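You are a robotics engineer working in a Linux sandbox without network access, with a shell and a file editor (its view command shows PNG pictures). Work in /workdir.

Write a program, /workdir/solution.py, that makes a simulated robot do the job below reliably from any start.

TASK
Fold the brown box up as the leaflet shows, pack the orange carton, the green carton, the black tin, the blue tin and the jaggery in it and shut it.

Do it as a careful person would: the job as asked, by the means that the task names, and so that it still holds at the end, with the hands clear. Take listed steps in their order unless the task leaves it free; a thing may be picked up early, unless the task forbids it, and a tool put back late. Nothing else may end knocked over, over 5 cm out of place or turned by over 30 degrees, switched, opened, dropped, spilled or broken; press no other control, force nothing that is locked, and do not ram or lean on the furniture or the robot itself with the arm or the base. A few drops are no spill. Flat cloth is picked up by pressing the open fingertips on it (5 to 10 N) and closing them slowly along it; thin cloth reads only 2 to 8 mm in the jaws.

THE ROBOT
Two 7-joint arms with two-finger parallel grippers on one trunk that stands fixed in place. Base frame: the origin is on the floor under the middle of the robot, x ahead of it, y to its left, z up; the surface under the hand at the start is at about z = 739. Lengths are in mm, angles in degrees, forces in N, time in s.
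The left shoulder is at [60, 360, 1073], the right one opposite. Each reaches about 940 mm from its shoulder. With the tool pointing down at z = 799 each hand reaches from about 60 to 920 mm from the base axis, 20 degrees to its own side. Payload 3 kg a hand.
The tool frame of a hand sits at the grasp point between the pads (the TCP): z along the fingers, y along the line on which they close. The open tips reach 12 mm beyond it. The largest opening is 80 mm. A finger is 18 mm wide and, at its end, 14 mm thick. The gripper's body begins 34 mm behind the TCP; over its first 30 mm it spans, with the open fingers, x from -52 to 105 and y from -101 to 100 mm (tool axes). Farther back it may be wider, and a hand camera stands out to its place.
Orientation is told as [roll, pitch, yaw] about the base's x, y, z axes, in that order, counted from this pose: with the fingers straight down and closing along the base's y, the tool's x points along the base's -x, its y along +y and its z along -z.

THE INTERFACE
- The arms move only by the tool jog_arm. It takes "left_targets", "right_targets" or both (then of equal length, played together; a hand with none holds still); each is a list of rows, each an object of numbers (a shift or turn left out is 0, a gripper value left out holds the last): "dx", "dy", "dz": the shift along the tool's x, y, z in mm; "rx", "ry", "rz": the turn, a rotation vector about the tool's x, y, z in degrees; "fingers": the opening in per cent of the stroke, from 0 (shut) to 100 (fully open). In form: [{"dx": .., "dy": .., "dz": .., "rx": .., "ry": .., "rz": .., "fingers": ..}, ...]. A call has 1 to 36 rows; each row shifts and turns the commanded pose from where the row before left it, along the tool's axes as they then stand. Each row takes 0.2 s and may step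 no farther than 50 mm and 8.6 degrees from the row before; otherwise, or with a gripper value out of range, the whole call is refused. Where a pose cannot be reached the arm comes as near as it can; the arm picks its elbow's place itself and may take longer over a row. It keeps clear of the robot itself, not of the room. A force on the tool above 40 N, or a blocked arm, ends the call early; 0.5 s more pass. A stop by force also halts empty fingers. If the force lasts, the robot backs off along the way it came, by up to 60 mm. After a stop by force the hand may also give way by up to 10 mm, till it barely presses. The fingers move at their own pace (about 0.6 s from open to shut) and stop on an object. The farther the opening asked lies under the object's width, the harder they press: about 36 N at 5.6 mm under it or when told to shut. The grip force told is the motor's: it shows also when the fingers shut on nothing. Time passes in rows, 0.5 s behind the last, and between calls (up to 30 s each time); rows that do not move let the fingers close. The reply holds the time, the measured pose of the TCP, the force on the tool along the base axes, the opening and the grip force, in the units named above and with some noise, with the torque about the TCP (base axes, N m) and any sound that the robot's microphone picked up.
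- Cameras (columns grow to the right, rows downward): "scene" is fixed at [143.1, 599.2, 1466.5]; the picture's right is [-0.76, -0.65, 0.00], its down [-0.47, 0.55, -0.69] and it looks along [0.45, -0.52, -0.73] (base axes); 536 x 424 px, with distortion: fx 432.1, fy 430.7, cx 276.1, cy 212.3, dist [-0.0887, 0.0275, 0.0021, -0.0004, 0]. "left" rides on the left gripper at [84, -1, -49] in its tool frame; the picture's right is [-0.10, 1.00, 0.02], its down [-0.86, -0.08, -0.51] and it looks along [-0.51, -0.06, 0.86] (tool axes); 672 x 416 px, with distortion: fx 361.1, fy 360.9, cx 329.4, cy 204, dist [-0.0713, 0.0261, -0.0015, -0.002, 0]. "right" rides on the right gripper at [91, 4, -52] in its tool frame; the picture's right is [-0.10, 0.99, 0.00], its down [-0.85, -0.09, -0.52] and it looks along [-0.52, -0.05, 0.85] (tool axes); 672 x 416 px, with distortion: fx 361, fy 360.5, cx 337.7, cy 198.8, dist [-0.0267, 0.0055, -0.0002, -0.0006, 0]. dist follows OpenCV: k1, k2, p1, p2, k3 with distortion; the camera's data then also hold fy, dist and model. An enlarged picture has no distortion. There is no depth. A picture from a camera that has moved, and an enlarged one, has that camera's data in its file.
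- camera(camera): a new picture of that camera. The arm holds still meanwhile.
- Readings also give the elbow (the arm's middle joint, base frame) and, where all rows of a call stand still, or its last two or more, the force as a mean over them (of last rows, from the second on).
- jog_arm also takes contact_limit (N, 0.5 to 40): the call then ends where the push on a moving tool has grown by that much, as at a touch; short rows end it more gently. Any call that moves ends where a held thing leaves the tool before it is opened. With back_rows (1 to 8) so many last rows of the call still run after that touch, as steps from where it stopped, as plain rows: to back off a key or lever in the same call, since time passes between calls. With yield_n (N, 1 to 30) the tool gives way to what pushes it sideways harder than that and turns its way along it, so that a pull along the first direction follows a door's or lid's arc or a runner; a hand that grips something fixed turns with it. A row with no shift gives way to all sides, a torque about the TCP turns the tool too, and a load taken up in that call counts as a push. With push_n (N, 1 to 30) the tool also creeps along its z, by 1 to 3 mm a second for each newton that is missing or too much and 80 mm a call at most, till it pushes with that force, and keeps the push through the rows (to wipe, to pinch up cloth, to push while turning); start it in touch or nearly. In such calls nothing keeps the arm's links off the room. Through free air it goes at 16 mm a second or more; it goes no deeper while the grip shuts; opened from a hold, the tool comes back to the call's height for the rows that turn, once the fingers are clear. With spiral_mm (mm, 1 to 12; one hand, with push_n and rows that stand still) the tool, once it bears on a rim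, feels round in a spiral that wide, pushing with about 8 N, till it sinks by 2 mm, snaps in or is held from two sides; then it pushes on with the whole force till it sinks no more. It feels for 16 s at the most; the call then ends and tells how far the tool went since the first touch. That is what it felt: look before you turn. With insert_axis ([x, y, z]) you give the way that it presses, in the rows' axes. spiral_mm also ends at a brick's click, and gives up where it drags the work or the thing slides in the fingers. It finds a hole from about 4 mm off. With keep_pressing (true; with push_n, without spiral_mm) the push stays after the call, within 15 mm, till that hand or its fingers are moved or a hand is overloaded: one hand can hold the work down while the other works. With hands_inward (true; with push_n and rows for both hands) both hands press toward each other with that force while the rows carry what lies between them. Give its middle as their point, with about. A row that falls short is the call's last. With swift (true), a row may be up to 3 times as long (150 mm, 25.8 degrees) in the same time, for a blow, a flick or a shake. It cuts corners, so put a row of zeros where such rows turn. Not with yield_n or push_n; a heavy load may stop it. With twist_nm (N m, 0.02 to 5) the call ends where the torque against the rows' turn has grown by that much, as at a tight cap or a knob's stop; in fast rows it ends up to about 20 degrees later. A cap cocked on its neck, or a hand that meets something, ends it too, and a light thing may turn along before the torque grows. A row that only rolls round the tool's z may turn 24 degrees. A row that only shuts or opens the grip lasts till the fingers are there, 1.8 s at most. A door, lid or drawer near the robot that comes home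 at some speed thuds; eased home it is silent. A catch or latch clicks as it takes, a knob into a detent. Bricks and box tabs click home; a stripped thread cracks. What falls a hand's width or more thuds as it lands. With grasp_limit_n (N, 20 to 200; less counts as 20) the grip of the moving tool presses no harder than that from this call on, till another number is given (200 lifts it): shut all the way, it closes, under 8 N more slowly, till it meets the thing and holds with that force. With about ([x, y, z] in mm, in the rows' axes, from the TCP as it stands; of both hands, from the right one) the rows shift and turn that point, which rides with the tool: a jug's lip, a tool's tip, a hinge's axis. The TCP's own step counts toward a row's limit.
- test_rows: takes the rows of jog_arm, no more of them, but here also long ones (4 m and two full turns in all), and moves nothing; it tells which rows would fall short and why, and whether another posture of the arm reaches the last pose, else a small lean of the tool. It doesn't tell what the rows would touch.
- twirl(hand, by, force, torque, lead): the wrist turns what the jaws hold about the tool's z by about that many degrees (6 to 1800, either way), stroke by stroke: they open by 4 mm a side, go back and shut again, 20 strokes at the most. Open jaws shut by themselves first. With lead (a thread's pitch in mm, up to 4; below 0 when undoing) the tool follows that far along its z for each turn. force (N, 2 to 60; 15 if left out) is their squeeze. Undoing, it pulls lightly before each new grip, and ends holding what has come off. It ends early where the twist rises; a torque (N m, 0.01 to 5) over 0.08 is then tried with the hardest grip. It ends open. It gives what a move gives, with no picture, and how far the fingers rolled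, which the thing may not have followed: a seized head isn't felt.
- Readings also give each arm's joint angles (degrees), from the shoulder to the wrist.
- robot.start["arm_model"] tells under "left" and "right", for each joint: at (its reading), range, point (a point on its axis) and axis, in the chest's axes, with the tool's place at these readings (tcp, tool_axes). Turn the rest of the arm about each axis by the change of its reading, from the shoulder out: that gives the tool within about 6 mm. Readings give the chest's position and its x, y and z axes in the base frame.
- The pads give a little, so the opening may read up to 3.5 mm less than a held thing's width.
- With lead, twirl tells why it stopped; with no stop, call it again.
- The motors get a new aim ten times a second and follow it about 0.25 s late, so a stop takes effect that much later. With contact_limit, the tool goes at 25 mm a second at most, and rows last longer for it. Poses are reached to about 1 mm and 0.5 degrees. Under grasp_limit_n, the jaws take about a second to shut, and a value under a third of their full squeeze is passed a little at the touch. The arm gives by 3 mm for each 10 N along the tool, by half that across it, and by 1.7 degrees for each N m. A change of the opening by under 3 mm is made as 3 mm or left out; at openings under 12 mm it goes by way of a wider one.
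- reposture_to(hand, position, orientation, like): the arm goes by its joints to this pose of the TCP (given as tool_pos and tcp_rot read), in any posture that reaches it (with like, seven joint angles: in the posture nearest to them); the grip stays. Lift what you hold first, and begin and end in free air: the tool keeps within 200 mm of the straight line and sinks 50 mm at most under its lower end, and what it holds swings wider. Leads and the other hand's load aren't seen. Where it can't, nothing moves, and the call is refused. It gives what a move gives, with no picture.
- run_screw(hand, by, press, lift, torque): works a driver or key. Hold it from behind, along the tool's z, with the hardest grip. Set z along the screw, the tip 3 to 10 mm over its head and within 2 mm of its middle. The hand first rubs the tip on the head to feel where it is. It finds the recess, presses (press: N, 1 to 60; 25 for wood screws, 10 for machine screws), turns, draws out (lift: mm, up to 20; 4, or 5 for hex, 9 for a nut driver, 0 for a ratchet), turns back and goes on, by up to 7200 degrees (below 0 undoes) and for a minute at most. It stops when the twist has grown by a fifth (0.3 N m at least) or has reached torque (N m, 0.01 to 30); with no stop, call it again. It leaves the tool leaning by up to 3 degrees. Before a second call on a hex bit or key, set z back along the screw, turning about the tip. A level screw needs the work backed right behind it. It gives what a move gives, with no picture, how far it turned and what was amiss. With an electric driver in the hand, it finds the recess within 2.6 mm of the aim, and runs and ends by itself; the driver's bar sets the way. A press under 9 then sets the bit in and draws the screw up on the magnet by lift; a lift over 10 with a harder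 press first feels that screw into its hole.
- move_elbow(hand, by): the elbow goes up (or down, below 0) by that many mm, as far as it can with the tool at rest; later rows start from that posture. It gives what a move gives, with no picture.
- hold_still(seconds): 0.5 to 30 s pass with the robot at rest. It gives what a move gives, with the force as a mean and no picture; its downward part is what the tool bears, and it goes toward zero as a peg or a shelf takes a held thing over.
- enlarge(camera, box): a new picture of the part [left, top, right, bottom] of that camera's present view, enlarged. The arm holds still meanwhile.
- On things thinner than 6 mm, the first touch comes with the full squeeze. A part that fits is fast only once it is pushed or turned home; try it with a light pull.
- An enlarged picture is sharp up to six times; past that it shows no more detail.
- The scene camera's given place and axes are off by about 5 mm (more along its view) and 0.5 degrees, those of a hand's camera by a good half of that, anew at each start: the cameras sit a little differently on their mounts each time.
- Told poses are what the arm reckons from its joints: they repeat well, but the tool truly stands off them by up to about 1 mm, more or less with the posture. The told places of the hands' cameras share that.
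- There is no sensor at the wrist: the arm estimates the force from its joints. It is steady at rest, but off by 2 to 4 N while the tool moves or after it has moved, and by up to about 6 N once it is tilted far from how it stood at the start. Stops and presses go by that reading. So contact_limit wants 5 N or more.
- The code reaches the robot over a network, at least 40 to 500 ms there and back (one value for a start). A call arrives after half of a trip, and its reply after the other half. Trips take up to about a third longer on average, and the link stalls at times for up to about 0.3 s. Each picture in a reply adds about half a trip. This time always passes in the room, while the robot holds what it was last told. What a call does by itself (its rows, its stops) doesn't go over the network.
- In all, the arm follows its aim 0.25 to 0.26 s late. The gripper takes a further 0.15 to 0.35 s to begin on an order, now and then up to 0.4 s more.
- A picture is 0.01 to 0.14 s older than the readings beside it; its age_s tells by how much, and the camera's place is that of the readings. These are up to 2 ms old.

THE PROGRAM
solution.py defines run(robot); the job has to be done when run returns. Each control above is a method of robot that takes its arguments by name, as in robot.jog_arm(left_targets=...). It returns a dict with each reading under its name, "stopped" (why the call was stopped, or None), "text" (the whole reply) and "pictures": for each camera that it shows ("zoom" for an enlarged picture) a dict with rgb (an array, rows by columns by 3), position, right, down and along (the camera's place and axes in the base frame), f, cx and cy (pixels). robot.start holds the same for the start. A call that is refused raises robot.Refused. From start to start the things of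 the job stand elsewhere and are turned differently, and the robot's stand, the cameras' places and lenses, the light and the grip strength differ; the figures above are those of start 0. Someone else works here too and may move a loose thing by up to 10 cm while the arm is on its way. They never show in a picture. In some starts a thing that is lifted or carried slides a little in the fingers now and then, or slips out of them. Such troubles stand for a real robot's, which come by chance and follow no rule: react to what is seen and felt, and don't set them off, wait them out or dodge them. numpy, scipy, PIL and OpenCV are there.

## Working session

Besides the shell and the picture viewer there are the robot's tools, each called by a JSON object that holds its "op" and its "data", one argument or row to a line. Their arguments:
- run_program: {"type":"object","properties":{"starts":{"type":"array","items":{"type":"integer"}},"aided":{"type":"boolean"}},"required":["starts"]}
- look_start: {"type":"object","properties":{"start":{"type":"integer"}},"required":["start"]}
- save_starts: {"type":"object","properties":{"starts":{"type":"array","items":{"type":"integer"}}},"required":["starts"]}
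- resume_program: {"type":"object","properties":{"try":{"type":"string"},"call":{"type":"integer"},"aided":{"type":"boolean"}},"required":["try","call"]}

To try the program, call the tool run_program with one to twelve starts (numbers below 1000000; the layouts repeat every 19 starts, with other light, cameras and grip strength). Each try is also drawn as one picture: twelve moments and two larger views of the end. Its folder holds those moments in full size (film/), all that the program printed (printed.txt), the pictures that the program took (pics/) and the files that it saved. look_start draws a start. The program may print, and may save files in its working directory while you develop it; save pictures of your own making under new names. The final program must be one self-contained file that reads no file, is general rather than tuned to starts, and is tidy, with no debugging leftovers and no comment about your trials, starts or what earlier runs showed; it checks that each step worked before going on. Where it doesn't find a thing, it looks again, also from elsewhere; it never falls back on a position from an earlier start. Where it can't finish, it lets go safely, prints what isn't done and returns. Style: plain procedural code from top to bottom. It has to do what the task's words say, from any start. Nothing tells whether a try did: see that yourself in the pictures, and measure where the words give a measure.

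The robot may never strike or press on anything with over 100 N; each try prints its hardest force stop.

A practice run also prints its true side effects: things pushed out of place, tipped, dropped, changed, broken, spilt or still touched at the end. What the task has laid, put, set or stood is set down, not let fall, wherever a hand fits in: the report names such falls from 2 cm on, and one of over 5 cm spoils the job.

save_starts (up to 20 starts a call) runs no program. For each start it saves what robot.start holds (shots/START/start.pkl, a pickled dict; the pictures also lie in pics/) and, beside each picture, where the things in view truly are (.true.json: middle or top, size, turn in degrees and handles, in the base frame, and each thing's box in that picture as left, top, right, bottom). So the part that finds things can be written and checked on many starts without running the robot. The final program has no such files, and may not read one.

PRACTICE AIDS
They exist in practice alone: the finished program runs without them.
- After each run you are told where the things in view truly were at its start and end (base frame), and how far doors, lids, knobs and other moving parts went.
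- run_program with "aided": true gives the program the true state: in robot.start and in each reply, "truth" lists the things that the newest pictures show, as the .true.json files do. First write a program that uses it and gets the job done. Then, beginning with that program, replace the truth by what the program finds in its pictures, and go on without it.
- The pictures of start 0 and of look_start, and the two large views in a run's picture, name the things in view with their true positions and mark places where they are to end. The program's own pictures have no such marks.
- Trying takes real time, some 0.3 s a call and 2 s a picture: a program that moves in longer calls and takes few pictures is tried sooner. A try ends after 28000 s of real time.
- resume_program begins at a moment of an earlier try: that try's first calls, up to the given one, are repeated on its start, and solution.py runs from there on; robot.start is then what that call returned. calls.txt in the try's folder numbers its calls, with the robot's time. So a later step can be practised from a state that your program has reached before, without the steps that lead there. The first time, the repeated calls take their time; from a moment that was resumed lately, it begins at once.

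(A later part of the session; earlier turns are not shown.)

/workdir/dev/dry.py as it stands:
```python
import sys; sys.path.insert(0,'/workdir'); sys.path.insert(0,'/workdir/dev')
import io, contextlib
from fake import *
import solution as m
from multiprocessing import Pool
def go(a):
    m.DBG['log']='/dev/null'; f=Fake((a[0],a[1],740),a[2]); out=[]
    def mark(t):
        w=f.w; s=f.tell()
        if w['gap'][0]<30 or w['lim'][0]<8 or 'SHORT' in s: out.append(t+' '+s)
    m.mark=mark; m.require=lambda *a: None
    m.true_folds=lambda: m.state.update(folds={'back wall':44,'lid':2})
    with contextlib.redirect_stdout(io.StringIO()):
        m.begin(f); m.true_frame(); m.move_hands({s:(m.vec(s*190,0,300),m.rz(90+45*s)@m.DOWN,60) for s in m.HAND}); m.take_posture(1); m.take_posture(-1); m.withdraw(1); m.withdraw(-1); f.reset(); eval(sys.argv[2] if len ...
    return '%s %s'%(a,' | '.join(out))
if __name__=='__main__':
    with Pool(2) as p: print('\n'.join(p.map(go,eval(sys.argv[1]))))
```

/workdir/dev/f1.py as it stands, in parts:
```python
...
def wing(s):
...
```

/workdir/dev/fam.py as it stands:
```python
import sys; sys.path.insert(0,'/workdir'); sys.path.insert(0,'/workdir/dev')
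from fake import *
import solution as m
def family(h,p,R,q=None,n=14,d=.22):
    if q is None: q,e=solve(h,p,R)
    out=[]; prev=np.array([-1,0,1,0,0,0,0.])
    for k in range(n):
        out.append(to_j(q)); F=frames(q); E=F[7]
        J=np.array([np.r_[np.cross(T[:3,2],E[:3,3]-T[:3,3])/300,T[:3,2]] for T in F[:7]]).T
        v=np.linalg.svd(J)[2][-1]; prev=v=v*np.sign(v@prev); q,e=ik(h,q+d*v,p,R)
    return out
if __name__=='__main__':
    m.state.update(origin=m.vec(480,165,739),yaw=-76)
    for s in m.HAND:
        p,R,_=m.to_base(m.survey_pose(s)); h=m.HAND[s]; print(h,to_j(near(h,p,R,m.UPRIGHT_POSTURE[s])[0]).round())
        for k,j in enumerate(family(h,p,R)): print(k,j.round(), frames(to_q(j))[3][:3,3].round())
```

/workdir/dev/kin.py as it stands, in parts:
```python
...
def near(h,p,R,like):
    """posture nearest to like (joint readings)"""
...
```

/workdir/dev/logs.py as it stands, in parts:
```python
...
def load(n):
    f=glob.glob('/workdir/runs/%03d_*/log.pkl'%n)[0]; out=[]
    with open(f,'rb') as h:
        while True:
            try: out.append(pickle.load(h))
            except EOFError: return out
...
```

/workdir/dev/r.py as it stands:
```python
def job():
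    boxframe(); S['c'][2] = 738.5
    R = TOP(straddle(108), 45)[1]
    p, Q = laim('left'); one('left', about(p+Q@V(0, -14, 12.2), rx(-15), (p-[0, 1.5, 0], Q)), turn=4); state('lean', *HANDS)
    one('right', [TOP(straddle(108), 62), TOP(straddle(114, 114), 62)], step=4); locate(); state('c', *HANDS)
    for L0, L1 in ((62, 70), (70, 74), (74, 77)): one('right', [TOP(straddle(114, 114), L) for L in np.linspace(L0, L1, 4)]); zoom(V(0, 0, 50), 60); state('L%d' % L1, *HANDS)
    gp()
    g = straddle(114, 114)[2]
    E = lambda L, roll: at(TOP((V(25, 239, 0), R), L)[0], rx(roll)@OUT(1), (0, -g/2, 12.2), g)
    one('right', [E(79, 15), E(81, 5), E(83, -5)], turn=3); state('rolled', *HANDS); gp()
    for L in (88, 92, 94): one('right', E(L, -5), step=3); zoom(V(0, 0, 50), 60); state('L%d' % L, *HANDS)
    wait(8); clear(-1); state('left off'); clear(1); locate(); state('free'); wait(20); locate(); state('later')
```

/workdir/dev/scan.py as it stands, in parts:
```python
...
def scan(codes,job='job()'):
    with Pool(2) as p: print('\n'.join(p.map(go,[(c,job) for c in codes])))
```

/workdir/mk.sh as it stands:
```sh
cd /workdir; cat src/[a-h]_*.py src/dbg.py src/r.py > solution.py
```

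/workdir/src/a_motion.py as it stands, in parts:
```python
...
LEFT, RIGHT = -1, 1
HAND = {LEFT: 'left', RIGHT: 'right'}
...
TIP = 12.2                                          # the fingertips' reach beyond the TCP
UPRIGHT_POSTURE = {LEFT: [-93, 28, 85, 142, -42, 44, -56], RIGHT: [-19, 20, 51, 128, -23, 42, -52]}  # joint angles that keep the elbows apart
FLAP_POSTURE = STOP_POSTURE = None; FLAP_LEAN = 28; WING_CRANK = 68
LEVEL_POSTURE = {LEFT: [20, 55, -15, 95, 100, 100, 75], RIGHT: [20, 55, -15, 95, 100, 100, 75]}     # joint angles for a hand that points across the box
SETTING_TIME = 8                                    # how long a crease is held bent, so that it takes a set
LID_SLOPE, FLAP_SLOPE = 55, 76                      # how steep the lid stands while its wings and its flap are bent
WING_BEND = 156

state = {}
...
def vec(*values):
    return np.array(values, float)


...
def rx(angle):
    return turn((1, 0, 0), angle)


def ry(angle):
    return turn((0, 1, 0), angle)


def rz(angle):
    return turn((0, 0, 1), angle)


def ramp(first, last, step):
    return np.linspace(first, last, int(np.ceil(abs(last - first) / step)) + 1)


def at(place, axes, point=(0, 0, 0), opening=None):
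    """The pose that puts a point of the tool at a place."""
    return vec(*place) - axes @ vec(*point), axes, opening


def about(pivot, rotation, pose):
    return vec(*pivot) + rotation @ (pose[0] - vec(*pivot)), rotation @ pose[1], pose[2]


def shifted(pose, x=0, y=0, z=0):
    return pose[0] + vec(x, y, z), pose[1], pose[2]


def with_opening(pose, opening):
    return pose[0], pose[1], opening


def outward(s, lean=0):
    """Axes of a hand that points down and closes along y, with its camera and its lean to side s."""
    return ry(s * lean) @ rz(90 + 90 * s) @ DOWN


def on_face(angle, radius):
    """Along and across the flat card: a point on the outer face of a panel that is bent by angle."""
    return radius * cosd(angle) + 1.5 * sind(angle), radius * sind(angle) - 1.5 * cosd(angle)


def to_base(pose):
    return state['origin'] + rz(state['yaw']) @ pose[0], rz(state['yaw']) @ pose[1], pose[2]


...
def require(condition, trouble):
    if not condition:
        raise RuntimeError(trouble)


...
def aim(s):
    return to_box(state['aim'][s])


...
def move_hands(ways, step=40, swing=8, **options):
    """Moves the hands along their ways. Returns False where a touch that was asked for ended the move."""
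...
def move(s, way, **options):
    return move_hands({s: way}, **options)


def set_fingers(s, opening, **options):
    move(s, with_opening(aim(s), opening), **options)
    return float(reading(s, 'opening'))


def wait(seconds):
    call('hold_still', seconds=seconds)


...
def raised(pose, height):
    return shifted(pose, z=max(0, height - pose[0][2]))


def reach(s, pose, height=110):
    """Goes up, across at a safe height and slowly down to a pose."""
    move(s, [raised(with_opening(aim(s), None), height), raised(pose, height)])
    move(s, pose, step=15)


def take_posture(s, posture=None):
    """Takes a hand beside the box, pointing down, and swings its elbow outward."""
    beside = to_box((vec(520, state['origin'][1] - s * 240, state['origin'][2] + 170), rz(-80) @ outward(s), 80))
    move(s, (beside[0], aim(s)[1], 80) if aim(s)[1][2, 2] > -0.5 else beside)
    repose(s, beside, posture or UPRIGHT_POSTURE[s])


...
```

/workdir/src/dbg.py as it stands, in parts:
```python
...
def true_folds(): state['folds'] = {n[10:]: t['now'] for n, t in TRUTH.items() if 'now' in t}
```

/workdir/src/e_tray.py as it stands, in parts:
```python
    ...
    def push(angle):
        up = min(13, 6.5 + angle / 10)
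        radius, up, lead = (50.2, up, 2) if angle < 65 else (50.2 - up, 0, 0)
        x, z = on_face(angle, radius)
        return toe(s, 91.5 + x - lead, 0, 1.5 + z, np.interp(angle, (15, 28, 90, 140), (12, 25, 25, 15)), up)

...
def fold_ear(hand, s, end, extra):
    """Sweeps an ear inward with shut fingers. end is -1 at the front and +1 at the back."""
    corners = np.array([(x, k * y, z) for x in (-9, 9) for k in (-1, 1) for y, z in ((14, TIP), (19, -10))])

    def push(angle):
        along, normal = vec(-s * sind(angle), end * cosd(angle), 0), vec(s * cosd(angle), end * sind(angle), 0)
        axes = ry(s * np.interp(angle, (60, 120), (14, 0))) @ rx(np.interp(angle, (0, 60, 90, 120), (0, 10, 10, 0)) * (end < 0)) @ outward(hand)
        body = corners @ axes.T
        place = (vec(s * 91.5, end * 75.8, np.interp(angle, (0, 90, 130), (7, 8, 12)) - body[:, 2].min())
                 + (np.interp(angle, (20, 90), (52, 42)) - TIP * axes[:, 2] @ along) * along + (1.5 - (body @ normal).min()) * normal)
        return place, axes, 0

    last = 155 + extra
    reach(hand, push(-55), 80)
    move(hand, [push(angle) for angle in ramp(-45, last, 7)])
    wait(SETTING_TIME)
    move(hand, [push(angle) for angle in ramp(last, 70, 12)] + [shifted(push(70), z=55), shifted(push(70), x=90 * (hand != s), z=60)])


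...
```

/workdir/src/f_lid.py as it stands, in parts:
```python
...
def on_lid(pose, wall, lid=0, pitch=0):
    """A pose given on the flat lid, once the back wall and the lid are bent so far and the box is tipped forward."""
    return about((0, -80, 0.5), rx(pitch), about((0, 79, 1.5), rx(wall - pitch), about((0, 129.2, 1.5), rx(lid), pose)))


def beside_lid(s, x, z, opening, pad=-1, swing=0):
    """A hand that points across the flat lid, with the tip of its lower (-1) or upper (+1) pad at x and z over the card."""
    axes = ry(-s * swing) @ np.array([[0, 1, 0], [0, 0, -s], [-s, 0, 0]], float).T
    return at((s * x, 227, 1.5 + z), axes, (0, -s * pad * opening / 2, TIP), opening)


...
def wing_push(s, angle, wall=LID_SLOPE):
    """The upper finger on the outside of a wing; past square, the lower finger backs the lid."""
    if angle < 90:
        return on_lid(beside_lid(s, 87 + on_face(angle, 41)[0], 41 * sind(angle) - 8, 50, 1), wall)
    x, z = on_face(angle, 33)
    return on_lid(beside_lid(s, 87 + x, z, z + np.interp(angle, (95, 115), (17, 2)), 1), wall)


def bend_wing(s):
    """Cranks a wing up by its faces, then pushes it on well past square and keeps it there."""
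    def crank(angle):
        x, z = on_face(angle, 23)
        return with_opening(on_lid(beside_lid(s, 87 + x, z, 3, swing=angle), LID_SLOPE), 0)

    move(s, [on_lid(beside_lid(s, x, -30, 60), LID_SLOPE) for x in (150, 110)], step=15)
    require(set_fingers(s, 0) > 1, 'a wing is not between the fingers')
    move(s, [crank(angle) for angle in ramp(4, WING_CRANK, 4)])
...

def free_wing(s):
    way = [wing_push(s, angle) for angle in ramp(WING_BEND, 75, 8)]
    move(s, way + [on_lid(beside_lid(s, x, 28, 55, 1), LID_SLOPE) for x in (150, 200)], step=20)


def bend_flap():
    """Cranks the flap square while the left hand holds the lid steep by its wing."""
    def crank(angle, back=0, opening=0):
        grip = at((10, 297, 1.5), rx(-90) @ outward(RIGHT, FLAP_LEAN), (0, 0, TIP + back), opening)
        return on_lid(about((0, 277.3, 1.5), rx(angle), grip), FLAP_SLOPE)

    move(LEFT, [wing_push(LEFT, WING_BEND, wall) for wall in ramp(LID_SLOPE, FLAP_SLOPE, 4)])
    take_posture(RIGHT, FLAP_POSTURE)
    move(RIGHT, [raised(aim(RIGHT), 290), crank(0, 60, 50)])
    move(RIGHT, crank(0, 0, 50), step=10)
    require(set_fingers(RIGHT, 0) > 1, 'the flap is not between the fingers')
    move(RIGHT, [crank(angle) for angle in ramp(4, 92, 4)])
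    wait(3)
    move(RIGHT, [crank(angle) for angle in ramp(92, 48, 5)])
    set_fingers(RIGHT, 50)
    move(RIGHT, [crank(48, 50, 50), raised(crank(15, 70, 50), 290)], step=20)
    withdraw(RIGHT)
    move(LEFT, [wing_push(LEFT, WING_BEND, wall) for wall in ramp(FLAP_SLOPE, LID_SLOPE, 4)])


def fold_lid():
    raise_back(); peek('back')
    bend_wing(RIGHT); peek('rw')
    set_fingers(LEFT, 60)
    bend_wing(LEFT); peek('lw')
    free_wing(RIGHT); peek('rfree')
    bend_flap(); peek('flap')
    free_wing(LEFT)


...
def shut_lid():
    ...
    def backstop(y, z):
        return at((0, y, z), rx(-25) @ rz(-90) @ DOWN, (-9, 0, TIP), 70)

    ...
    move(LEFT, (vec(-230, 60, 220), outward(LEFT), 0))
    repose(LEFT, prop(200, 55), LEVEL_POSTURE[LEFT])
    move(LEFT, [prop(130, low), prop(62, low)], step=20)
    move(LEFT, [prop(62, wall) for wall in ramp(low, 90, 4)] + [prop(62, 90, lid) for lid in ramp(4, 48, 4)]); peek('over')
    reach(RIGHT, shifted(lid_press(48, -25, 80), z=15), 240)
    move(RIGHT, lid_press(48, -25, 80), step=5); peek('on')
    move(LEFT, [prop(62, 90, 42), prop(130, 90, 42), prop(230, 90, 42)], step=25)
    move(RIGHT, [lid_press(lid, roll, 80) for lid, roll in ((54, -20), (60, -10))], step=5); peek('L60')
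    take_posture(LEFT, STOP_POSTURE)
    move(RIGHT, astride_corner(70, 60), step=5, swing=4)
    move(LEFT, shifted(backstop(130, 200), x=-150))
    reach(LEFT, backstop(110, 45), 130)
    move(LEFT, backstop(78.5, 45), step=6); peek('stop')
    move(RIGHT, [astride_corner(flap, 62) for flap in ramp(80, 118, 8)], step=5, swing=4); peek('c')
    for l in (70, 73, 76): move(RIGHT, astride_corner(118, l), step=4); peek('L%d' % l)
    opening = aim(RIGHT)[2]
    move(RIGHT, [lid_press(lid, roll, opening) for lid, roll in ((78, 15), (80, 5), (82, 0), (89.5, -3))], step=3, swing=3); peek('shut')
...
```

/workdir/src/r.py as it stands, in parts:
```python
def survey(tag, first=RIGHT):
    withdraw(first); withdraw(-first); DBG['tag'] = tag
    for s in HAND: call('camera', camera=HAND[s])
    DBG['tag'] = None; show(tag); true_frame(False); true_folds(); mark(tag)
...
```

View /workdir/pics/m.png

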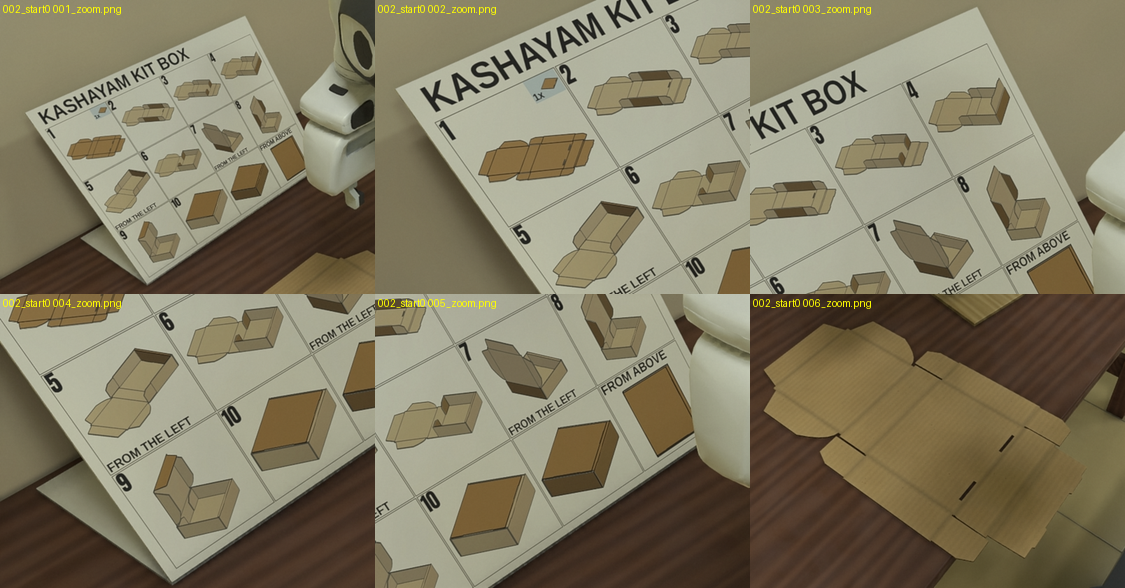

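```bash
cd /workdir; python - <<'E'
s=open('src/f_lid.py').read()
a=s.index('def bend_flap'); b=s.index('def fold_lid')
s=s[:a]+'''def bend_flap():
    """Cranks the flap square by its faces, while the left hand lowers the lid by its wing."""
    def crank(angle, wall, back=0, opening=0):
        grip = at((20, 297, 1.5), rx(-90) @ outward(RIGHT, FLAP_LEAN), (0, 0, TIP + back), opening)
        return on_lid(about((0, 277.3, 1.5), rx(angle), grip), wall)

    move(LEFT, [wing_push(LEFT, WING_BEND, wall) for wall in ramp(LID_SLOPE, FLAP_SLOPE, 4)])
    take_posture(RIGHT, FLAP_POSTURE)
    move(RIGHT, [raised(aim(RIGHT), 290), crank(0, FLAP_SLOPE, 60, 50)])
    move(RIGHT, crank(0, FLAP_SLOPE, 0, 50), step=10)
    require(set_fingers(RIGHT, 0) > 1, 'the flap is not between the fingers')
    stages = [(angle, np.interp(angle, (20, 92), (FLAP_SLOPE, LID_SLOPE))) for angle in ramp(4, 92, 4)]
    move_hands({RIGHT: [crank(*stage) for stage in stages], LEFT: [wing_push(LEFT, WING_BEND, wall) for _, wall in stages]})
    wait(3)
    move(RIGHT, [crank(angle, LID_SLOPE) for angle in ramp(92, 48, 5)])
    set_fingers(RIGHT, 50)
    move(RIGHT, [crank(48, LID_SLOPE, 50, 50), shifted(crank(48, LID_SLOPE, 90, 50), 120, -80)], step=20)


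'''+s[b:]
open('src/f_lid.py','w').write(s)
E
sh mk.sh; export OMP_NUM_THREADS=1
cat > /tmp/s.py <<'E'
import sys; sys.path.insert(0,'/workdir/dev')
from scan import *
m.state.update(origin=m.vec(480,165,739),yaw=-76)
F={s:family(m.HAND[s],m.vec(520,165-s*240,909),m.rz(-80)@m.outward(s)) for s in m.HAND}
scan(['FLAP_POSTURE=%s;FLAP_LEAN=%d;FLAP_SLOPE=82;LID_SLOPE=%d;WING_CRANK=62'%(F[1][j].round().astype(int).tolist(),l,sl) for j in (3,6) for l in (20,30,40) for sl in (48,55)],'fold_lid()')
E
time python /tmp/s.py
```

```text
FLAP_POSTURE=[-19, 20, 51, 128, -23, 42, -52];FLAP_LEAN=20;FLAP_SLOPE=82;LID_SLOPE=48;WING_CRANK=62 :: flap[lim-13 r4][SHORT12]
FLAP_POSTURE=[-19, 20, 51, 128, -23, 42, -52];FLAP_LEAN=20;FLAP_SLOPE=82;LID_SLOPE=55;WING_CRANK=62 :: lw[lim0 l5][SHORT4] flap[lim0 r6][SHORT251]
FLAP_POSTURE=[-19, 20, 51, 128, -23, 42, -52];FLAP_LEAN=30;FLAP_SLOPE=82;LID_SLOPE=48;WING_CRANK=62 :: flap[lim2 r4]
FLAP_POSTURE=[-19, 20, 51, 128, -23, 42, -52];FLAP_LEAN=30;FLAP_SLOPE=82;LID_SLOPE=55;WING_CRANK=62 :: lw[lim0 l5][SHORT4] flap[lim0 r6][SHORT9]
FLAP_POSTURE=[-19, 20, 51, 128, -23, 42, -52];FLAP_LEAN=40;FLAP_SLOPE=82;LID_SLOPE=48;WING_CRANK=62 :: 
FLAP_POSTURE=[-19, 20, 51, 128, -23, 42, -52];FLAP_LEAN=40;FLAP_SLOPE=82;LID_SLOPE=55;WING_CRANK=62 :: lw[lim0 l5][SHORT4] flap[lim3 r6]
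FLAP_POSTURE=[-35, 33, 69, 126, -43, 49, -39];FLAP_LEAN=20;FLAP_SLOPE=82;LID_SLOPE=48;WING_CRANK=62 :: flap[lim-12 r4][SHORT12]
FLAP_POSTURE=[-35, 33, 69, 126, -43, 49, -39];FLAP_LEAN=20;FLAP_SLOPE=82;LID_SLOPE=55;WING_CRANK=62 :: lw[lim0 l5][SHORT4]
FLAP_POSTURE=[-35, 33, 69, 126, -43, 49, -39];FLAP_LEAN=30;FLAP_SLOPE=82;LID_SLOPE=48;WING_CRANK=62 :: flap[lim1 r4]
FLAP_POSTURE=[-35, 33, 69, 126, -43, 49, -39];FLAP_LEAN=30;FLAP_SLOPE=82;LID_SLOPE=55;WING_CRANK=62 :: lw[lim0 l5][SHORT4] flap[lim0 r6][SHORT20]
FLAP_POSTURE=[-35, 33, 69, 126, -43, 49, -39];FLAP_LEAN=40;FLAP_SLOPE=82;LID_SLOPE=48;WING_CRANK=62 :: 
FLAP_POSTURE=[-35, 33, 69, 126, -43, 49, -39];FLAP_LEAN=40;FLAP_SLOPE=82;LID_SLOPE=55;WING_CRANK=62 :: lw[lim0 l5][SHORT4] flap[lim0 r6][SHORT4]
real	0m18.424s
user	0m34.694s
sys	0m0.362s
```

```bash
cd /workdir; python - <<'E'
s=open('src/f_lid.py').read()
s=s.replace("(FLAP_SLOPE, LID_SLOPE))) for angle","(FLAP_SLOPE, REST_SLOPE))) for angle")
s=s.replace("[crank(angle, LID_SLOPE) for angle in ramp(92, 48, 5)]","[crank(angle, REST_SLOPE) for angle in ramp(92, 48, 5)]")
s=s.replace("[crank(48, LID_SLOPE, 50, 50), shifted(crank(48, LID_SLOPE, 90, 50), 120, -80)]","[crank(48, REST_SLOPE, 50, 50), shifted(crank(48, REST_SLOPE, 70, 50), 80, -100)]")
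s=s.replace('''def free_wing(s):
    way = [wing_push(s, angle) for angle in ramp(WING_BEND, 75, 8)]
    move(s, way + [on_lid(beside_lid(s, x, 28, 55, 1), LID_SLOPE) for x in (150, 200)], step=20)''','''def free_wing(s, wall):
    way = [wing_push(s, angle, wall) for angle in ramp(WING_BEND, 75, 8)]
    move(s, way + [on_lid(beside_lid(s, x, 28, 55, 1), wall) for x in (150, 200)], step=20)''')
s=s.replace("free_wing(RIGHT)","free_wing(RIGHT, LID_SLOPE)").replace("free_wing(LEFT)","free_wing(LEFT, REST_SLOPE)")
s=s.replace("FLAP_LEAN","38").replace("take_posture(RIGHT, FLAP_POSTURE)","take_posture(RIGHT)")
open('src/f_lid.py','w').write(s)
s=open('src/a_motion.py').read()
s=s.replace("FLAP_POSTURE = STOP_POSTURE = None; FLAP_LEAN = 28; WING_CRANK = 68","STOP_POSTURE = None; WING_CRANK = 64; STOP_LEAN = 25; STOP_X = 0")
s=s.replace("LID_SLOPE, FLAP_SLOPE = 55, 76                      #","LID_SLOPE, FLAP_SLOPE, REST_SLOPE = 55, 82, 48      #")
open('src/a_motion.py','w').write(s)
s=open('src/f_lid.py').read()
s=s.replace("at((0, y, z), rx(-25) @","at((STOP_X, y, z), rx(-STOP_LEAN) @")
open('src/f_lid.py','w').write(s)
E
sh mk.sh; export OMP_NUM_THREADS=1
cat > /tmp/s.py <<'E'
import sys; sys.path.insert(0,'/workdir/dev')
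from scan import *
m.state.update(origin=m.vec(480,165,739),yaw=-76)
p,R,_=m.to_base(m.on_lid(m.beside_lid(-1, 200, -30, 60), 35, pitch=35))
q,e=near('left',p,R,m.LEVEL_POSTURE[-1])
F=family('left',p,R,q,4,-.25)[::-1]+family('left',p,R,q,4,.25)[1:]
scan(['LEVEL_POSTURE[-1]=%s'%(j.round().astype(int).tolist()) for j in F],'fold_lid()')
F={s:family(m.HAND[s],m.vec(520,165-s*240,909),m.rz(-80)@m.outward(s)) for s in m.HAND}
scan(['STOP_POSTURE=%s;STOP_LEAN=%d;STOP_X=%d'%(F[-1][j].round().astype(int).tolist(),l,x) for j in (2,11,13) for l,x in ((25,0),(35,0),(35,-20))],'true_folds();shut_lid();survey("end",LEFT)')
E
time python /tmp/s.py
```

```text
LEVEL_POSTURE[-1]=[22, 55, -57, 117, 106, 132, 84] :: rw[lim3 r5] lw[lim1 l5]
LEVEL_POSTURE[-1]=[16, 49, -50, 116, 100, 125, 83] :: rw[lim3 r5] lw[lim0 l5][SHORT4]
LEVEL_POSTURE[-1]=[9, 44, -42, 116, 94, 119, 82] :: rw[lim3 r5] lw[lim0 l5][SHORT8]
LEVEL_POSTURE[-1]=[2, 40, -33, 116, 90, 113, 82] :: rw[lim3 r5] lw[lim0 l5][SHORT10]
LEVEL_POSTURE[-1]=[-7, 37, -24, 116, 86, 108, 82] :: rw[lim3 r5] lw[lim0 l5][SHORT11]
LEVEL_POSTURE[-1]=[-15, 35, -15, 116, 82, 104, 83] :: rw[lim3 r5] lw[lim0 l5][SHORT12]
LEVEL_POSTURE[-1]=[-24, 34, -5, 116, 79, 99, 83] :: rw[lim3 r5] lw[lim0 l5][SHORT13]
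STOP_POSTURE=[-22, 1, 16, 144, -1, 34, -85];STOP_LEAN=25;STOP_X=0 :: stop[g-24 5-6] c[g-15 5-6] L70[g5 5-7] shut[g-11 5-6] end[g14 5-6]
STOP_POSTURE=[-22, 1, 16, 144, -1, 34, -85];STOP_LEAN=35;STOP_X=0 :: stop[g1 5-6] c[g12 5-6] shut[g14 8-8]
STOP_POSTURE=[-22, 1, 16, 144, -1, 34, -85];STOP_LEAN=35;STOP_X=-20 :: stop[g10 5-6]
STOP_POSTURE=[-91, 15, 83, 143, -25, 37, -67];STOP_LEAN=25;STOP_X=0 :: stop[g-11 5-7] c[g-8 5-7] L70[g9 5-7] shut[g2 8-8]
STOP_POSTURE=[-91, 15, 83, 143, -25, 37, -67];STOP_LEAN=35;STOP_X=0 :: stop[g14 5-7] shut[g14 8-8]
STOP_POSTURE=[-91, 15, 83, 143, -25, 37, -67];STOP_LEAN=35;STOP_X=-20 :: 
STOP_POSTURE=[-93, 28, 85, 142, -42, 44, -56];STOP_LEAN=25;STOP_X=0 :: stop[g-9 5-7] c[g-6 5-7] L70[g11 5-7] shut[g2 8-8]
STOP_POSTURE=[-93, 28, 85, 142, -42, 44, -56];STOP_LEAN=35;STOP_X=0 :: shut[g14 8-8]
STOP_POSTURE=[-93, 28, 85, 142, -42, 44, -56];STOP_LEAN=35;STOP_X=-20 :: 
real	0m21.585s
user	0m37.533s
sys	0m0.175s
```

```bash
cd /workdir; python - <<'E'
s=open('src/f_lid.py').read()
s=s.replace("at((STOP_X, y, z), rx(-STOP_LEAN) @","at((-15, y, z), rx(-35) @").replace("take_posture(LEFT, STOP_POSTURE)","take_posture(LEFT)")
open('src/f_lid.py','w').write(s)
s=open('src/a_motion.py').read()
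s=s.replace("STOP_POSTURE = None; WING_CRANK = 64; STOP_LEAN = 25; STOP_X = 0\n","").replace("WING_BEND = 156","WING_CRANK, WING_BEND = 66, 156")
open('src/a_motion.py','w').write(s)
E
sh mk.sh; export OMP_NUM_THREADS=1
cat > /tmp/s.py <<'E'
import sys; sys.path.insert(0,'/workdir/dev')
from scan import *
m.state.update(origin=m.vec(480,165,739),yaw=-76)
F={}
for s,pose in ((-1,m.on_lid(m.beside_lid(-1, 200, -30, 60), 35, pitch=35)),(1,m.on_lid(m.beside_lid(1, 220, 40, 60), 55))):
    p,R,_=m.to_base(pose); h=m.HAND[s]
    q,e=near(h,p,R,m.LEVEL_POSTURE[s]); F[s]=family(h,p,R,q,10,-.25)
scan(['LEVEL_POSTURE={-1:%s,1:%s}'%(F[-1][k].round().astype(int).tolist(),F[1][k].round().astype(int).tolist()) for k in range(1,10)],'fold_lid();survey("lid");true_folds();shut_lid()')
E
time python /tmp/s.py
```

```text
LEVEL_POSTURE={-1:[9, 44, -42, 116, 94, 119, 82],1:[31, 51, -25, 95, 102, 105, 73]} :: rw[lim4 r5] lw[lim0 l5][SHORT13]
LEVEL_POSTURE={-1:[16, 49, -50, 116, 100, 125, 83],1:[38, 54, -34, 96, 108, 110, 75]} :: lw[lim0 l5][SHORT8]
LEVEL_POSTURE={-1:[22, 55, -57, 117, 106, 132, 84],1:[44, 58, -42, 96, 115, 115, 76]} :: lw[lim0 l5][SHORT2] on[g9 3-5] L60[g12 3-5]
LEVEL_POSTURE={-1:[26, 62, -63, 117, 113, 138, 87],1:[50, 63, -50, 97, 122, 121, 79]} :: lw[lim2 l5] on[g-35 4-5] L60[g-39 3-5] stop[g-12 3-6]
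LEVEL_POSTURE={-1:[30, 69, -68, 118, 121, 144, 90],1:[54, 68, -57, 97, 130, 125, 82]} :: back[g11 3-6] lw[lim3 l5] on[g-49 4-5] L60[g-53 4-5][lim0 l6] stop[g-22 3-6]
LEVEL_POSTURE={-1:[33, 75, -72, 119, 130, 149, 95],1:[58, 74, -63, 98, 139, 130, 87]} :: back[g-2 3-6] rw[g6 3-5] lw[lim3 l5] on[g-50 4-8] L60[g-33 4-8][lim0 l2][SHORT6] stop[g-22 3-6]
LEVEL_POSTURE={-1:[35, 82, -74, 120, 140, 153, 101],1:[61, 80, -67, 99, 149, 133, 92]} :: back[g-17 3-6][lim0 l5] rw[g-7 3-5][lim4 r7] lw[g10 3-4][lim3 l5] flap[lim5 l5] over[lim4 l2] on[g-33 4-8] L60[g-48 4-8][lim0 l2][SHORT19] stop[g-23 3-7][lim2 l2]
LEVEL_POSTURE={-1:[37, 87, -76, 121, 150, 157, 108],1:[64, 87, -72, 100, 159, 136, 97]} :: back[g-20 3-6][lim0 l5] rw[g-13 3-5][lim0 r5] lw[g1 3-4][lim0 r5] rfree[lim0 r5] flap[lim3 r5] over[lim-2 l5] on[g-25 4-8][lim1 l5] L60[g-45 4-8][lim0 l2][SHORT26] stop[g-23 3-7][lim0 l2]
LEVEL_POSTURE={-1:[38, 92, -76, 122, 161, 159, 115],1:[65, 90, -73, 100, 164, 137, 100]} :: back[g-18 3-6][lim-1 r5] rw[g-13 3-5][lim0 r5] lw[g1 3-4][lim0 r5] rfree[lim0 r5] flap[lim2 r5] over[lim0 l5] on[g-25 4-8][lim1 l5] L60[g-45 4-8][lim0 l2][SHORT26] stop[g-23 3-7][lim0 l2]
real	0m21.846s
user	0m38.556s
sys	0m0.233s
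```

```bash
cd /workdir; python - <<'E'
s=open('src/f_lid.py').read()
s=s.replace('''    def crank(angle):
        x, z = on_face(angle, 23)
        return with_opening(on_lid(beside_lid(s, 87 + x, z, 3, swing=angle), LID_SLOPE), 0)

    move(s, [on_lid(beside_lid(s, x, -30, 60), LID_SLOPE) for x in (150, 110)], step=15)
''','''    def crank(angle, back=0, opening=0):
        grip = about((s * 110, 227, 0), rz(s * WING_TILT), beside_lid(s, 110 + back, -opening / 2, opening))
        return on_lid(about((s * 87, 0, 1.5), ry(-s * angle), grip), LID_SLOPE)

    move(s, [crank(0, 40, 60), crank(0, 0, 60)], step=15)
''')
s=s.replace("opening, pad=-1, swing=0)","opening, pad=-1)").replace("axes = ry(-s * swing) @ np.array","axes = np.array")
open('src/f_lid.py','w').write(s)
s=open('src/a_motion.py').read()
s=s.replace("WING_CRANK, WING_BEND = 66, 156","WING_TILT, WING_CRANK, WING_BEND = 0, 68, 156")
open('src/a_motion.py','w').write(s)
E
sh mk.sh; export OMP_NUM_THREADS=1
cat > /tmp/s.py <<'E'
import sys; sys.path.insert(0,'/workdir/dev')
from scan import *
scan(['WING_TILT=%d'%k for k in (-25,-15,-8,10,20)],'fold_lid();survey("lid");true_folds();shut_lid()')
E
time python /tmp/s.py
```

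```text
WING_TILT=-25 :: rw[lim0 r2][SHORT49] lw[lim0 l5][SHORT85]
WING_TILT=-15 :: rw[lim0 r5][SHORT47] lw[lim0 l5][SHORT70]
WING_TILT=-8 :: rw[lim0 r5][SHORT14] lw[lim0 l5][SHORT46]
WING_TILT=10 :: lw[lim0 l5]
WING_TILT=20 :: rw[lim0 r7][SHORT13]
real	0m12.934s
user	0m21.065s
sys	0m0.164s
```

```bash
cd /workdir; python - <<'E'
s=open('src/f_lid.py').read()
s=s.replace("rz(s * WING_TILT)","rz(s * 14)")
open('src/f_lid.py','w').write(s)
s=open('src/a_motion.py').read()
s=s.replace("WING_TILT, WING_CRANK, WING_BEND = 0, 68, 156","WING_CRANK, WING_BEND = 68, 156")
open('src/a_motion.py','w').write(s)
s=open('src/e_tray.py').read()
s=s.replace("""    reach(hand, push(-55), 80)
""","""    move(hand, (vec(hand * 100, end * 130, 130), outward(hand), 0))
    reach(hand, push(-55), 80)
""")
open('src/e_tray.py','w').write(s)
E
sh mk.sh; export OMP_NUM_THREADS=1;  python dev/dry.py "[(470,165,-76),(520,113,-82),(445,200,-76),(525,170,-80),(450,120,-76),(490,200,-76)]"
```

```text
(470, 165, -76) side gap  22(8,8) lim 19l4 | side gap  22(8,8) lim 13l4 | fe gap  28(5,7) lim 30l4 | lbe gap  18(8,8) lim 30l4 | L60 gap  26(8,8) lim 26l4 | stop gap  28(5,7) lim 27l2 | shut gap  15(8,8) lim 28l2
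(520, 113, -82) side gap  22(8,8) lim 30l4 | side gap  22(8,8) lim 25l4 | fe gap  27(5,7) lim 30l4 | lbe gap  18(8,8) lim 30l4 | L60 gap  26(8,8) lim 38l4 | stop gap  22(5,7) lim 21l2 | c gap  27(5,7) lim 23l2 | shut gap  15(8,8) lim 23l2
(445, 200, -76) side gap  22(8,8) lim 13l4 | side gap  22(8,8) lim  9l4 | fe gap  15(2,5) lim 26l4 | lbe gap  17(8,8) lim 25l4 | L60 gap  26(8,8) lim 24l4 | stop gap  26(5,7) lim 29l2 | shut gap  15(8,8) lim 30l2
(525, 170, -80) side gap  22(8,8) lim 29l4 | side gap  22(8,8) lim 25l4 | fe gap  24(5,6) lim 16r4 | lbe gap  17(8,8) lim 31l4 | rw gap 150(8,8) lim  2r7 | L60 gap  26(8,8) lim 38l4 | stop gap  20(5,7) lim 22l2 | c gap  25(5,7) lim 24l2 | shut gap  15(8,8) lim 24l2
(450, 120, -76) side gap  22(8,8) lim 18l4 | side gap  22(8,8) lim  9l4 | fe gap  25(5,7) lim 28l4 | lbe gap  18(8,8) lim 26l4 | L60 gap  26(8,8) lim 21l4 | shut gap  15(8,8) lim 28l2
(490, 200, -76) side gap  22(8,8) lim 21l4 | side gap  22(8,8) lim 16l4 | fe gap  29(5,7) lim 15r4 | lbe gap  17(8,8) lim 31l4 | rw gap 150(8,8) lim  1r7 | L60 gap  26(8,8) lim 31l4 | stop gap  23(5,7) lim 26l2 | c gap  28(5,7) lim 27l2 | shut gap  15(8,8) lim 27l2
```

```bash
cd /workdir; sed -i 's/rz(s \* 14)/rz(s * 12)/' src/f_lid.py; sh mk.sh; python - <<'E'
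import json
for k in range(19):
    b=[t for t in json.load(open('shots/%d/pics/000_scene.true.json'%k))['things'] if t['name']=='brown box'][0]; print(k,b['centre'],b['yaw'],end=' | ')
E
```

```text
0 [442.0, 171.0, 740.0] -88.0 | 1 [561.0, 181.0, 751.0] -73.0 | 2 [522.0, 116.0, 735.0] 7.0 | 3 [477.0, 68.0, 736.0] -133.0 | 4 [598.0, 171.0, 751.0] 26.0 | 5 [405.0, 227.0, 744.0] -55.0 | 6 [588.0, 180.0, 733.0] -26.0 | 7 [591.0, 204.0, 743.0] -131.0 | 8 [629.0, 204.0, 747.0] -61.0 | 9 [524.0, 251.0, 750.0] 5.0 | 10 [497.0, 96.0, 742.0] -54.0 | 11 [446.0, 121.0, 742.0] -82.0 | 12 [377.0, 214.0, 741.0] -84.0 | 13 [606.0, 252.0, 733.0] 56.0 | 14 [425.0, 259.0, 732.0] -63.0 | 15 [457.0, 62.0, 732.0] -106.0 | 16 [518.0, 111.0, 740.0] -86.0 | 17 [589.0, 204.0, 746.0] -102.0 | 18 [446.0, 258.0, 744.0] -40.0 | 
```

{"op": "run_program", "data": {
  "starts": [16],
  "aided": true
}}

```text
start 16: the program ran to its end; ended at 551 s after 251 calls; force stops 0; side effects: none; picture: runs/060_start16/film.png
truly, at the start (base frame, mm): brown box middle [518.0, 111.0, 740.0], turned -86.0 degrees; orange carton middle [744.0, -231.0, 756.0], turned 180.0 degrees; brown box inside top [520.0, 111.0, 742.0], turned -86.0 degrees; green carton middle [721.0, -153.0, 756.0], turned 133.0 degrees; black tin middle [598.0, -153.0, 756.0], turned 74.0 degrees; blue tin middle [646.0, -273.0, 756.0], turned 70.0 degrees; jaggery middle [525.0, -240.0, 757.0], turned -138.0 degrees; yellow towel middle [407.0, -579.0, 759.0], its own corners [[430.0, -688.0, 739.0], [479.0, -633.0, 753.0], [352.0, -453.0, 739.0], [437.0, -653.0, 782.0]], 18% lying open; remedy board middle [633.0, -220.0, 742.0], turned -79.0 degrees; brown box front wall middle [414.0, 103.0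, 740.0], turned to -0.0 degrees (shut 90.0, open 0.0); brown box back wall middle [622.0, 118.0, 740.0], turned to -0.0 degrees (shut 90.0, open 0.0); brown box right side middle [527.0, -5.0, 740.0], turned to 0.0 degrees (shut 90.0, open 0.0); brown box left side middle [510.0, 227.0, 740.0], turned to 0.0 degrees (shut 90.0, open 0.0); brown box wall top middle [386.0, 101.0, 740.0], turned to -0.0 degrees (shut 90.0, open 0.0); brown box right front ear middle [422.0, -13.0, 740.0], turned to -0.0 degrees (shut 90.0, open 0.0); brown box left front ear middle [405.0, 220.0, 740.0], turned to -0.0 degrees (shut 90.0, open 0.0)
truly, at the end (base frame, mm): brown box middle [484.0, 96.0, 740.0], turned -84.0 degrees; orange carton middle [744.0, -231.0, 756.0], turned 180.0 degrees; brown box inside top [486.0, 96.0, 742.0], turned -84.0 degrees; green carton middle [721.0, -153.0, 756.0], turned 133.0 degrees; black tin middle [598.0, -153.0, 756.0], turned 74.0 degrees; blue tin middle [646.0, -273.0, 756.0], turned 70.0 degrees; jaggery middle [525.0, -240.0, 757.0], turned -138.0 degrees; brown box left lid wing middle [637.0, 209.0, 837.0], turned to 56.9 degrees (shut 90.0, open 0.0); brown box left back ear middle [551.0, 166.0, 765.0], turned to 94.4 degrees (shut 90.0, open 0.0); brown box lid flap middle [725.0, 120.0, 886.0], turned to 0.0 degrees (shut 90.0, open 0.0); brown box left side middle [475.0, 187.0, 765.0], turned to 90.6 degrees (shut 90.0, open 0.0); brown box lid middle [655.0, 113.0, 823.0], turned to 0.2 degrees (shut 90.0, open 0.0); brown box right lid wing middle [653.0, 25.0, 839.0], turned to 88.4 degrees (shut 90.0, open 0.0); brown box back wall middle [581.0, 106.0, 757.0], turned to 41.7 degrees (shut 90.0, open 0.0); brown box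 left front ear middle [402.0, 150.0, 765.0], turned to 89.6 degrees (shut 90.0, open 0.0); brown box right back ear middle [563.0, 40.0, 765.0], turned to 94.3 degrees (shut 90.0, open 0.0)
truly, parts that move: brown box front wall turns from 90 (shut) to 0 (open) degrees: -0 at the start, -0.1 to 90.8 on the way, 89.5 at the end; brown box back wall turns from 90 (shut) to 0 (open) degrees: -0 at the start, -2.3 to 53.5 on the way, 41.7 at the end; brown box right side turns from 90 (shut) to 0 (open) degrees: 0 at the start, 0 to 152.1 on the way, 90.7 at the end; brown box left side turns from 90 (shut) to 0 (open) degrees: 0 at the start, 0 to 155.2 on the way, 90.6 at the end; brown box wall top turns from 90 (shut) to 0 (open) degrees: -0 at the start, -0.1 to 98.2 on the way, 81 at the end; brown box right front ear turns from 90 (shut) to 0 (open) degrees: -0 at the start, -49.6 to 153.6 on the way, 89.6 at the end; brown box left front ear turns from 90 (shut) to 0 (open) degrees: -0 at the start, -60.3 to 157 on the way, 89.6 at the end; brown box inner wall turns from 90 (shut) to 0 (open) degrees: -0 at the start, -0 to 109 on the way, 98.1 at the end
9 slots: l(0.7,-73.3,16.1)F(-1,-1,6)g71.8 box(0,0,2)y0t0
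10 slid: l(0.9,-71.6,17.2)F(2,3,7)g71.8 box(8,3,2)y-3t0
17 flat: box(8,1,2)y-3t0
36 cr: box(-0,3,2)y-1t0 FW=1 RS=12 LS=1 RW=1
54 cl: box(0,0,2)y0t0 RS=16 LS=17 LW=1
72 side: box(-1,0,2)y0t0 FW=0 RS=90 RFE=-26 RBE=-26
90 side: box(0,0,2)y0t0 LS=92 LFE=-32 LBE=-32
109 fe: box(3,1,2)y1t0 LS=83 LFE=93 LW=0
128 fe: box(0,1,2)y0t0 RS=83 RFE=91
142 cf: box(0,0,2)y0t0 FW=19 RS=90 WT=1 RFE=90 LFE=92
  160 heard: click, click
169 front: box(1,-0,2)y0t0 FW=90 LS=91 WT=81 LFE=90 IW=98
188 rbe: box(0,0,2)y0t0 RBE=95
208 lbe: box(1,-0,2)y0t0 LBE=95
223 back: l(-111.5,164.3,122.5)F(-1,1,2)g2.7 r(231.9,107.4,162.7)F(-1,-3,0)g59.7 box(0,0,2)y0t1 BW=54 RS=91 LID=1
232 rw: l(-113.8,164.5,122.1)F(-7,2,1)g2.7 r(71.3,160.3,125.8)F(5,-2,2)g14.8 box(-2,-1,2)y0t1 BW=53 RBE=94 LID=2 RW=157
242 lw: l(-74.1,160.1,125.5)F(-11,-1,1)g18.2 r(74.1,160.9,125.4)F(8,-3,1)g16.0 box(20,-1,2)y0t0 BW=52 LBE=94 LW=106 LID=3 RW=162
244 rfree: l(-69.4,159.5,125.7)F(-1,1,0)g16.7 r(211.8,164.3,122.5)F(-1,-1,1)g55.5 box(59,-6,2)y-5t0 BW=42 LW=57 LID=0 RW=88
FAILED the flap is not between the fingers
251 stop: l(-69.1,93.9,147.9)F(-2,0,1)g16.7 r(27.5,110.6,226.7)F(-1,-2,-1)g0.0
```

View /workdir/runs/060_start16/film.png

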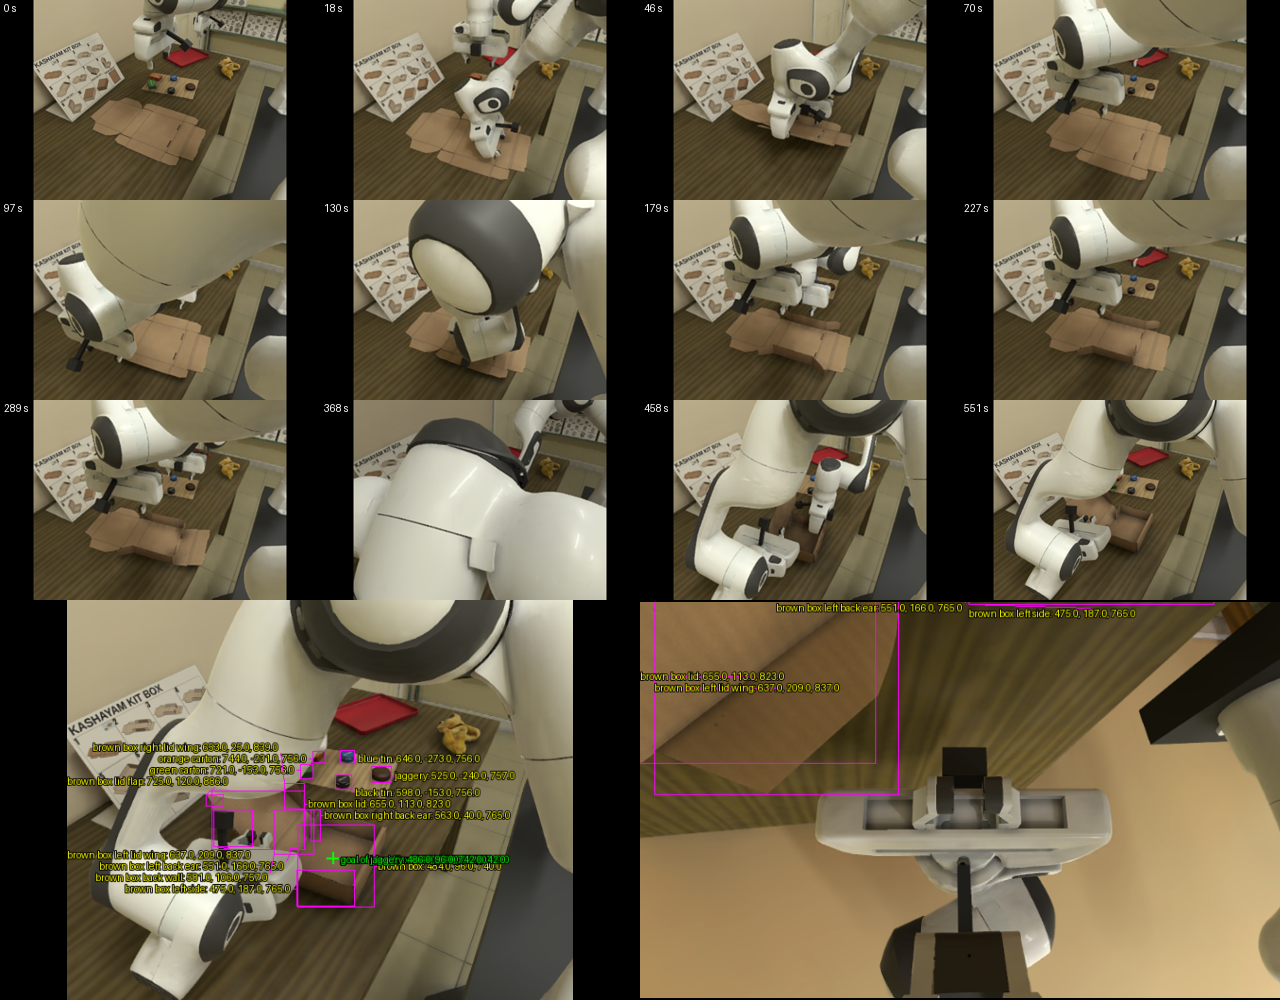

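```bash
cd /workdir; sed -n 209,245p runs/060_start16/calls.txt | cut -c1-100; ls runs/060_start16/pics | grep png | tr '\n' ' '
```

```text
209 440.6 s jog_arm
210 442.4 s jog_arm
211 443.6 s jog_arm
212 445.6 s jog_arm
213 446.7 s jog_arm
214 451.5 s reposture_to
215 454.4 s jog_arm
216 457.9 s jog_arm
217 466.5 s hold_still
218 469.4 s jog_arm
219 470.7 s jog_arm
220 472.1 s jog_arm
221 475.6 s jog_arm
222 479.4 s reposture_to
223 479.5 s enlarge
224 482.1 s jog_arm
225 483.5 s jog_arm
226 487.5 s jog_arm
227 493.1 s hold_still
228 495.9 s jog_arm
229 497.1 s jog_arm
230 499.2 s jog_arm
231 505.2 s jog_arm
232 505.3 s enlarge
233 507.1 s jog_arm
234 509.1 s jog_arm
235 510.5 s jog_arm
236 514.5 s jog_arm
237 520.1 s hold_still
238 522.9 s jog_arm
239 524.1 s jog_arm
240 526.2 s jog_arm
241 532.2 s jog_arm
242 532.3 s enlarge
243 536.5 s jog_arm
244 536.6 s enlarge
245 538.9 s jog_arm
000_left.png 000_right.png 000_scene.png 005_left.png 006_right.png 007_scene.png 020_left.png 021_right.png 046_left.png 047_right.png 069_left.png 070_right.png 091_left.png 092_right.png 113_left.png 114_right.png 136_left.png 137_right.png 157_left.png 158_right.png 173_left.png 174_right.png 203_left.png 204_right.png 224_left.png 225_right.png 246_left.png 247_right.png 263_zoom.png 273_zoom.png 284_zoom.png 287_zoom.png 294_zoom.png 
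```

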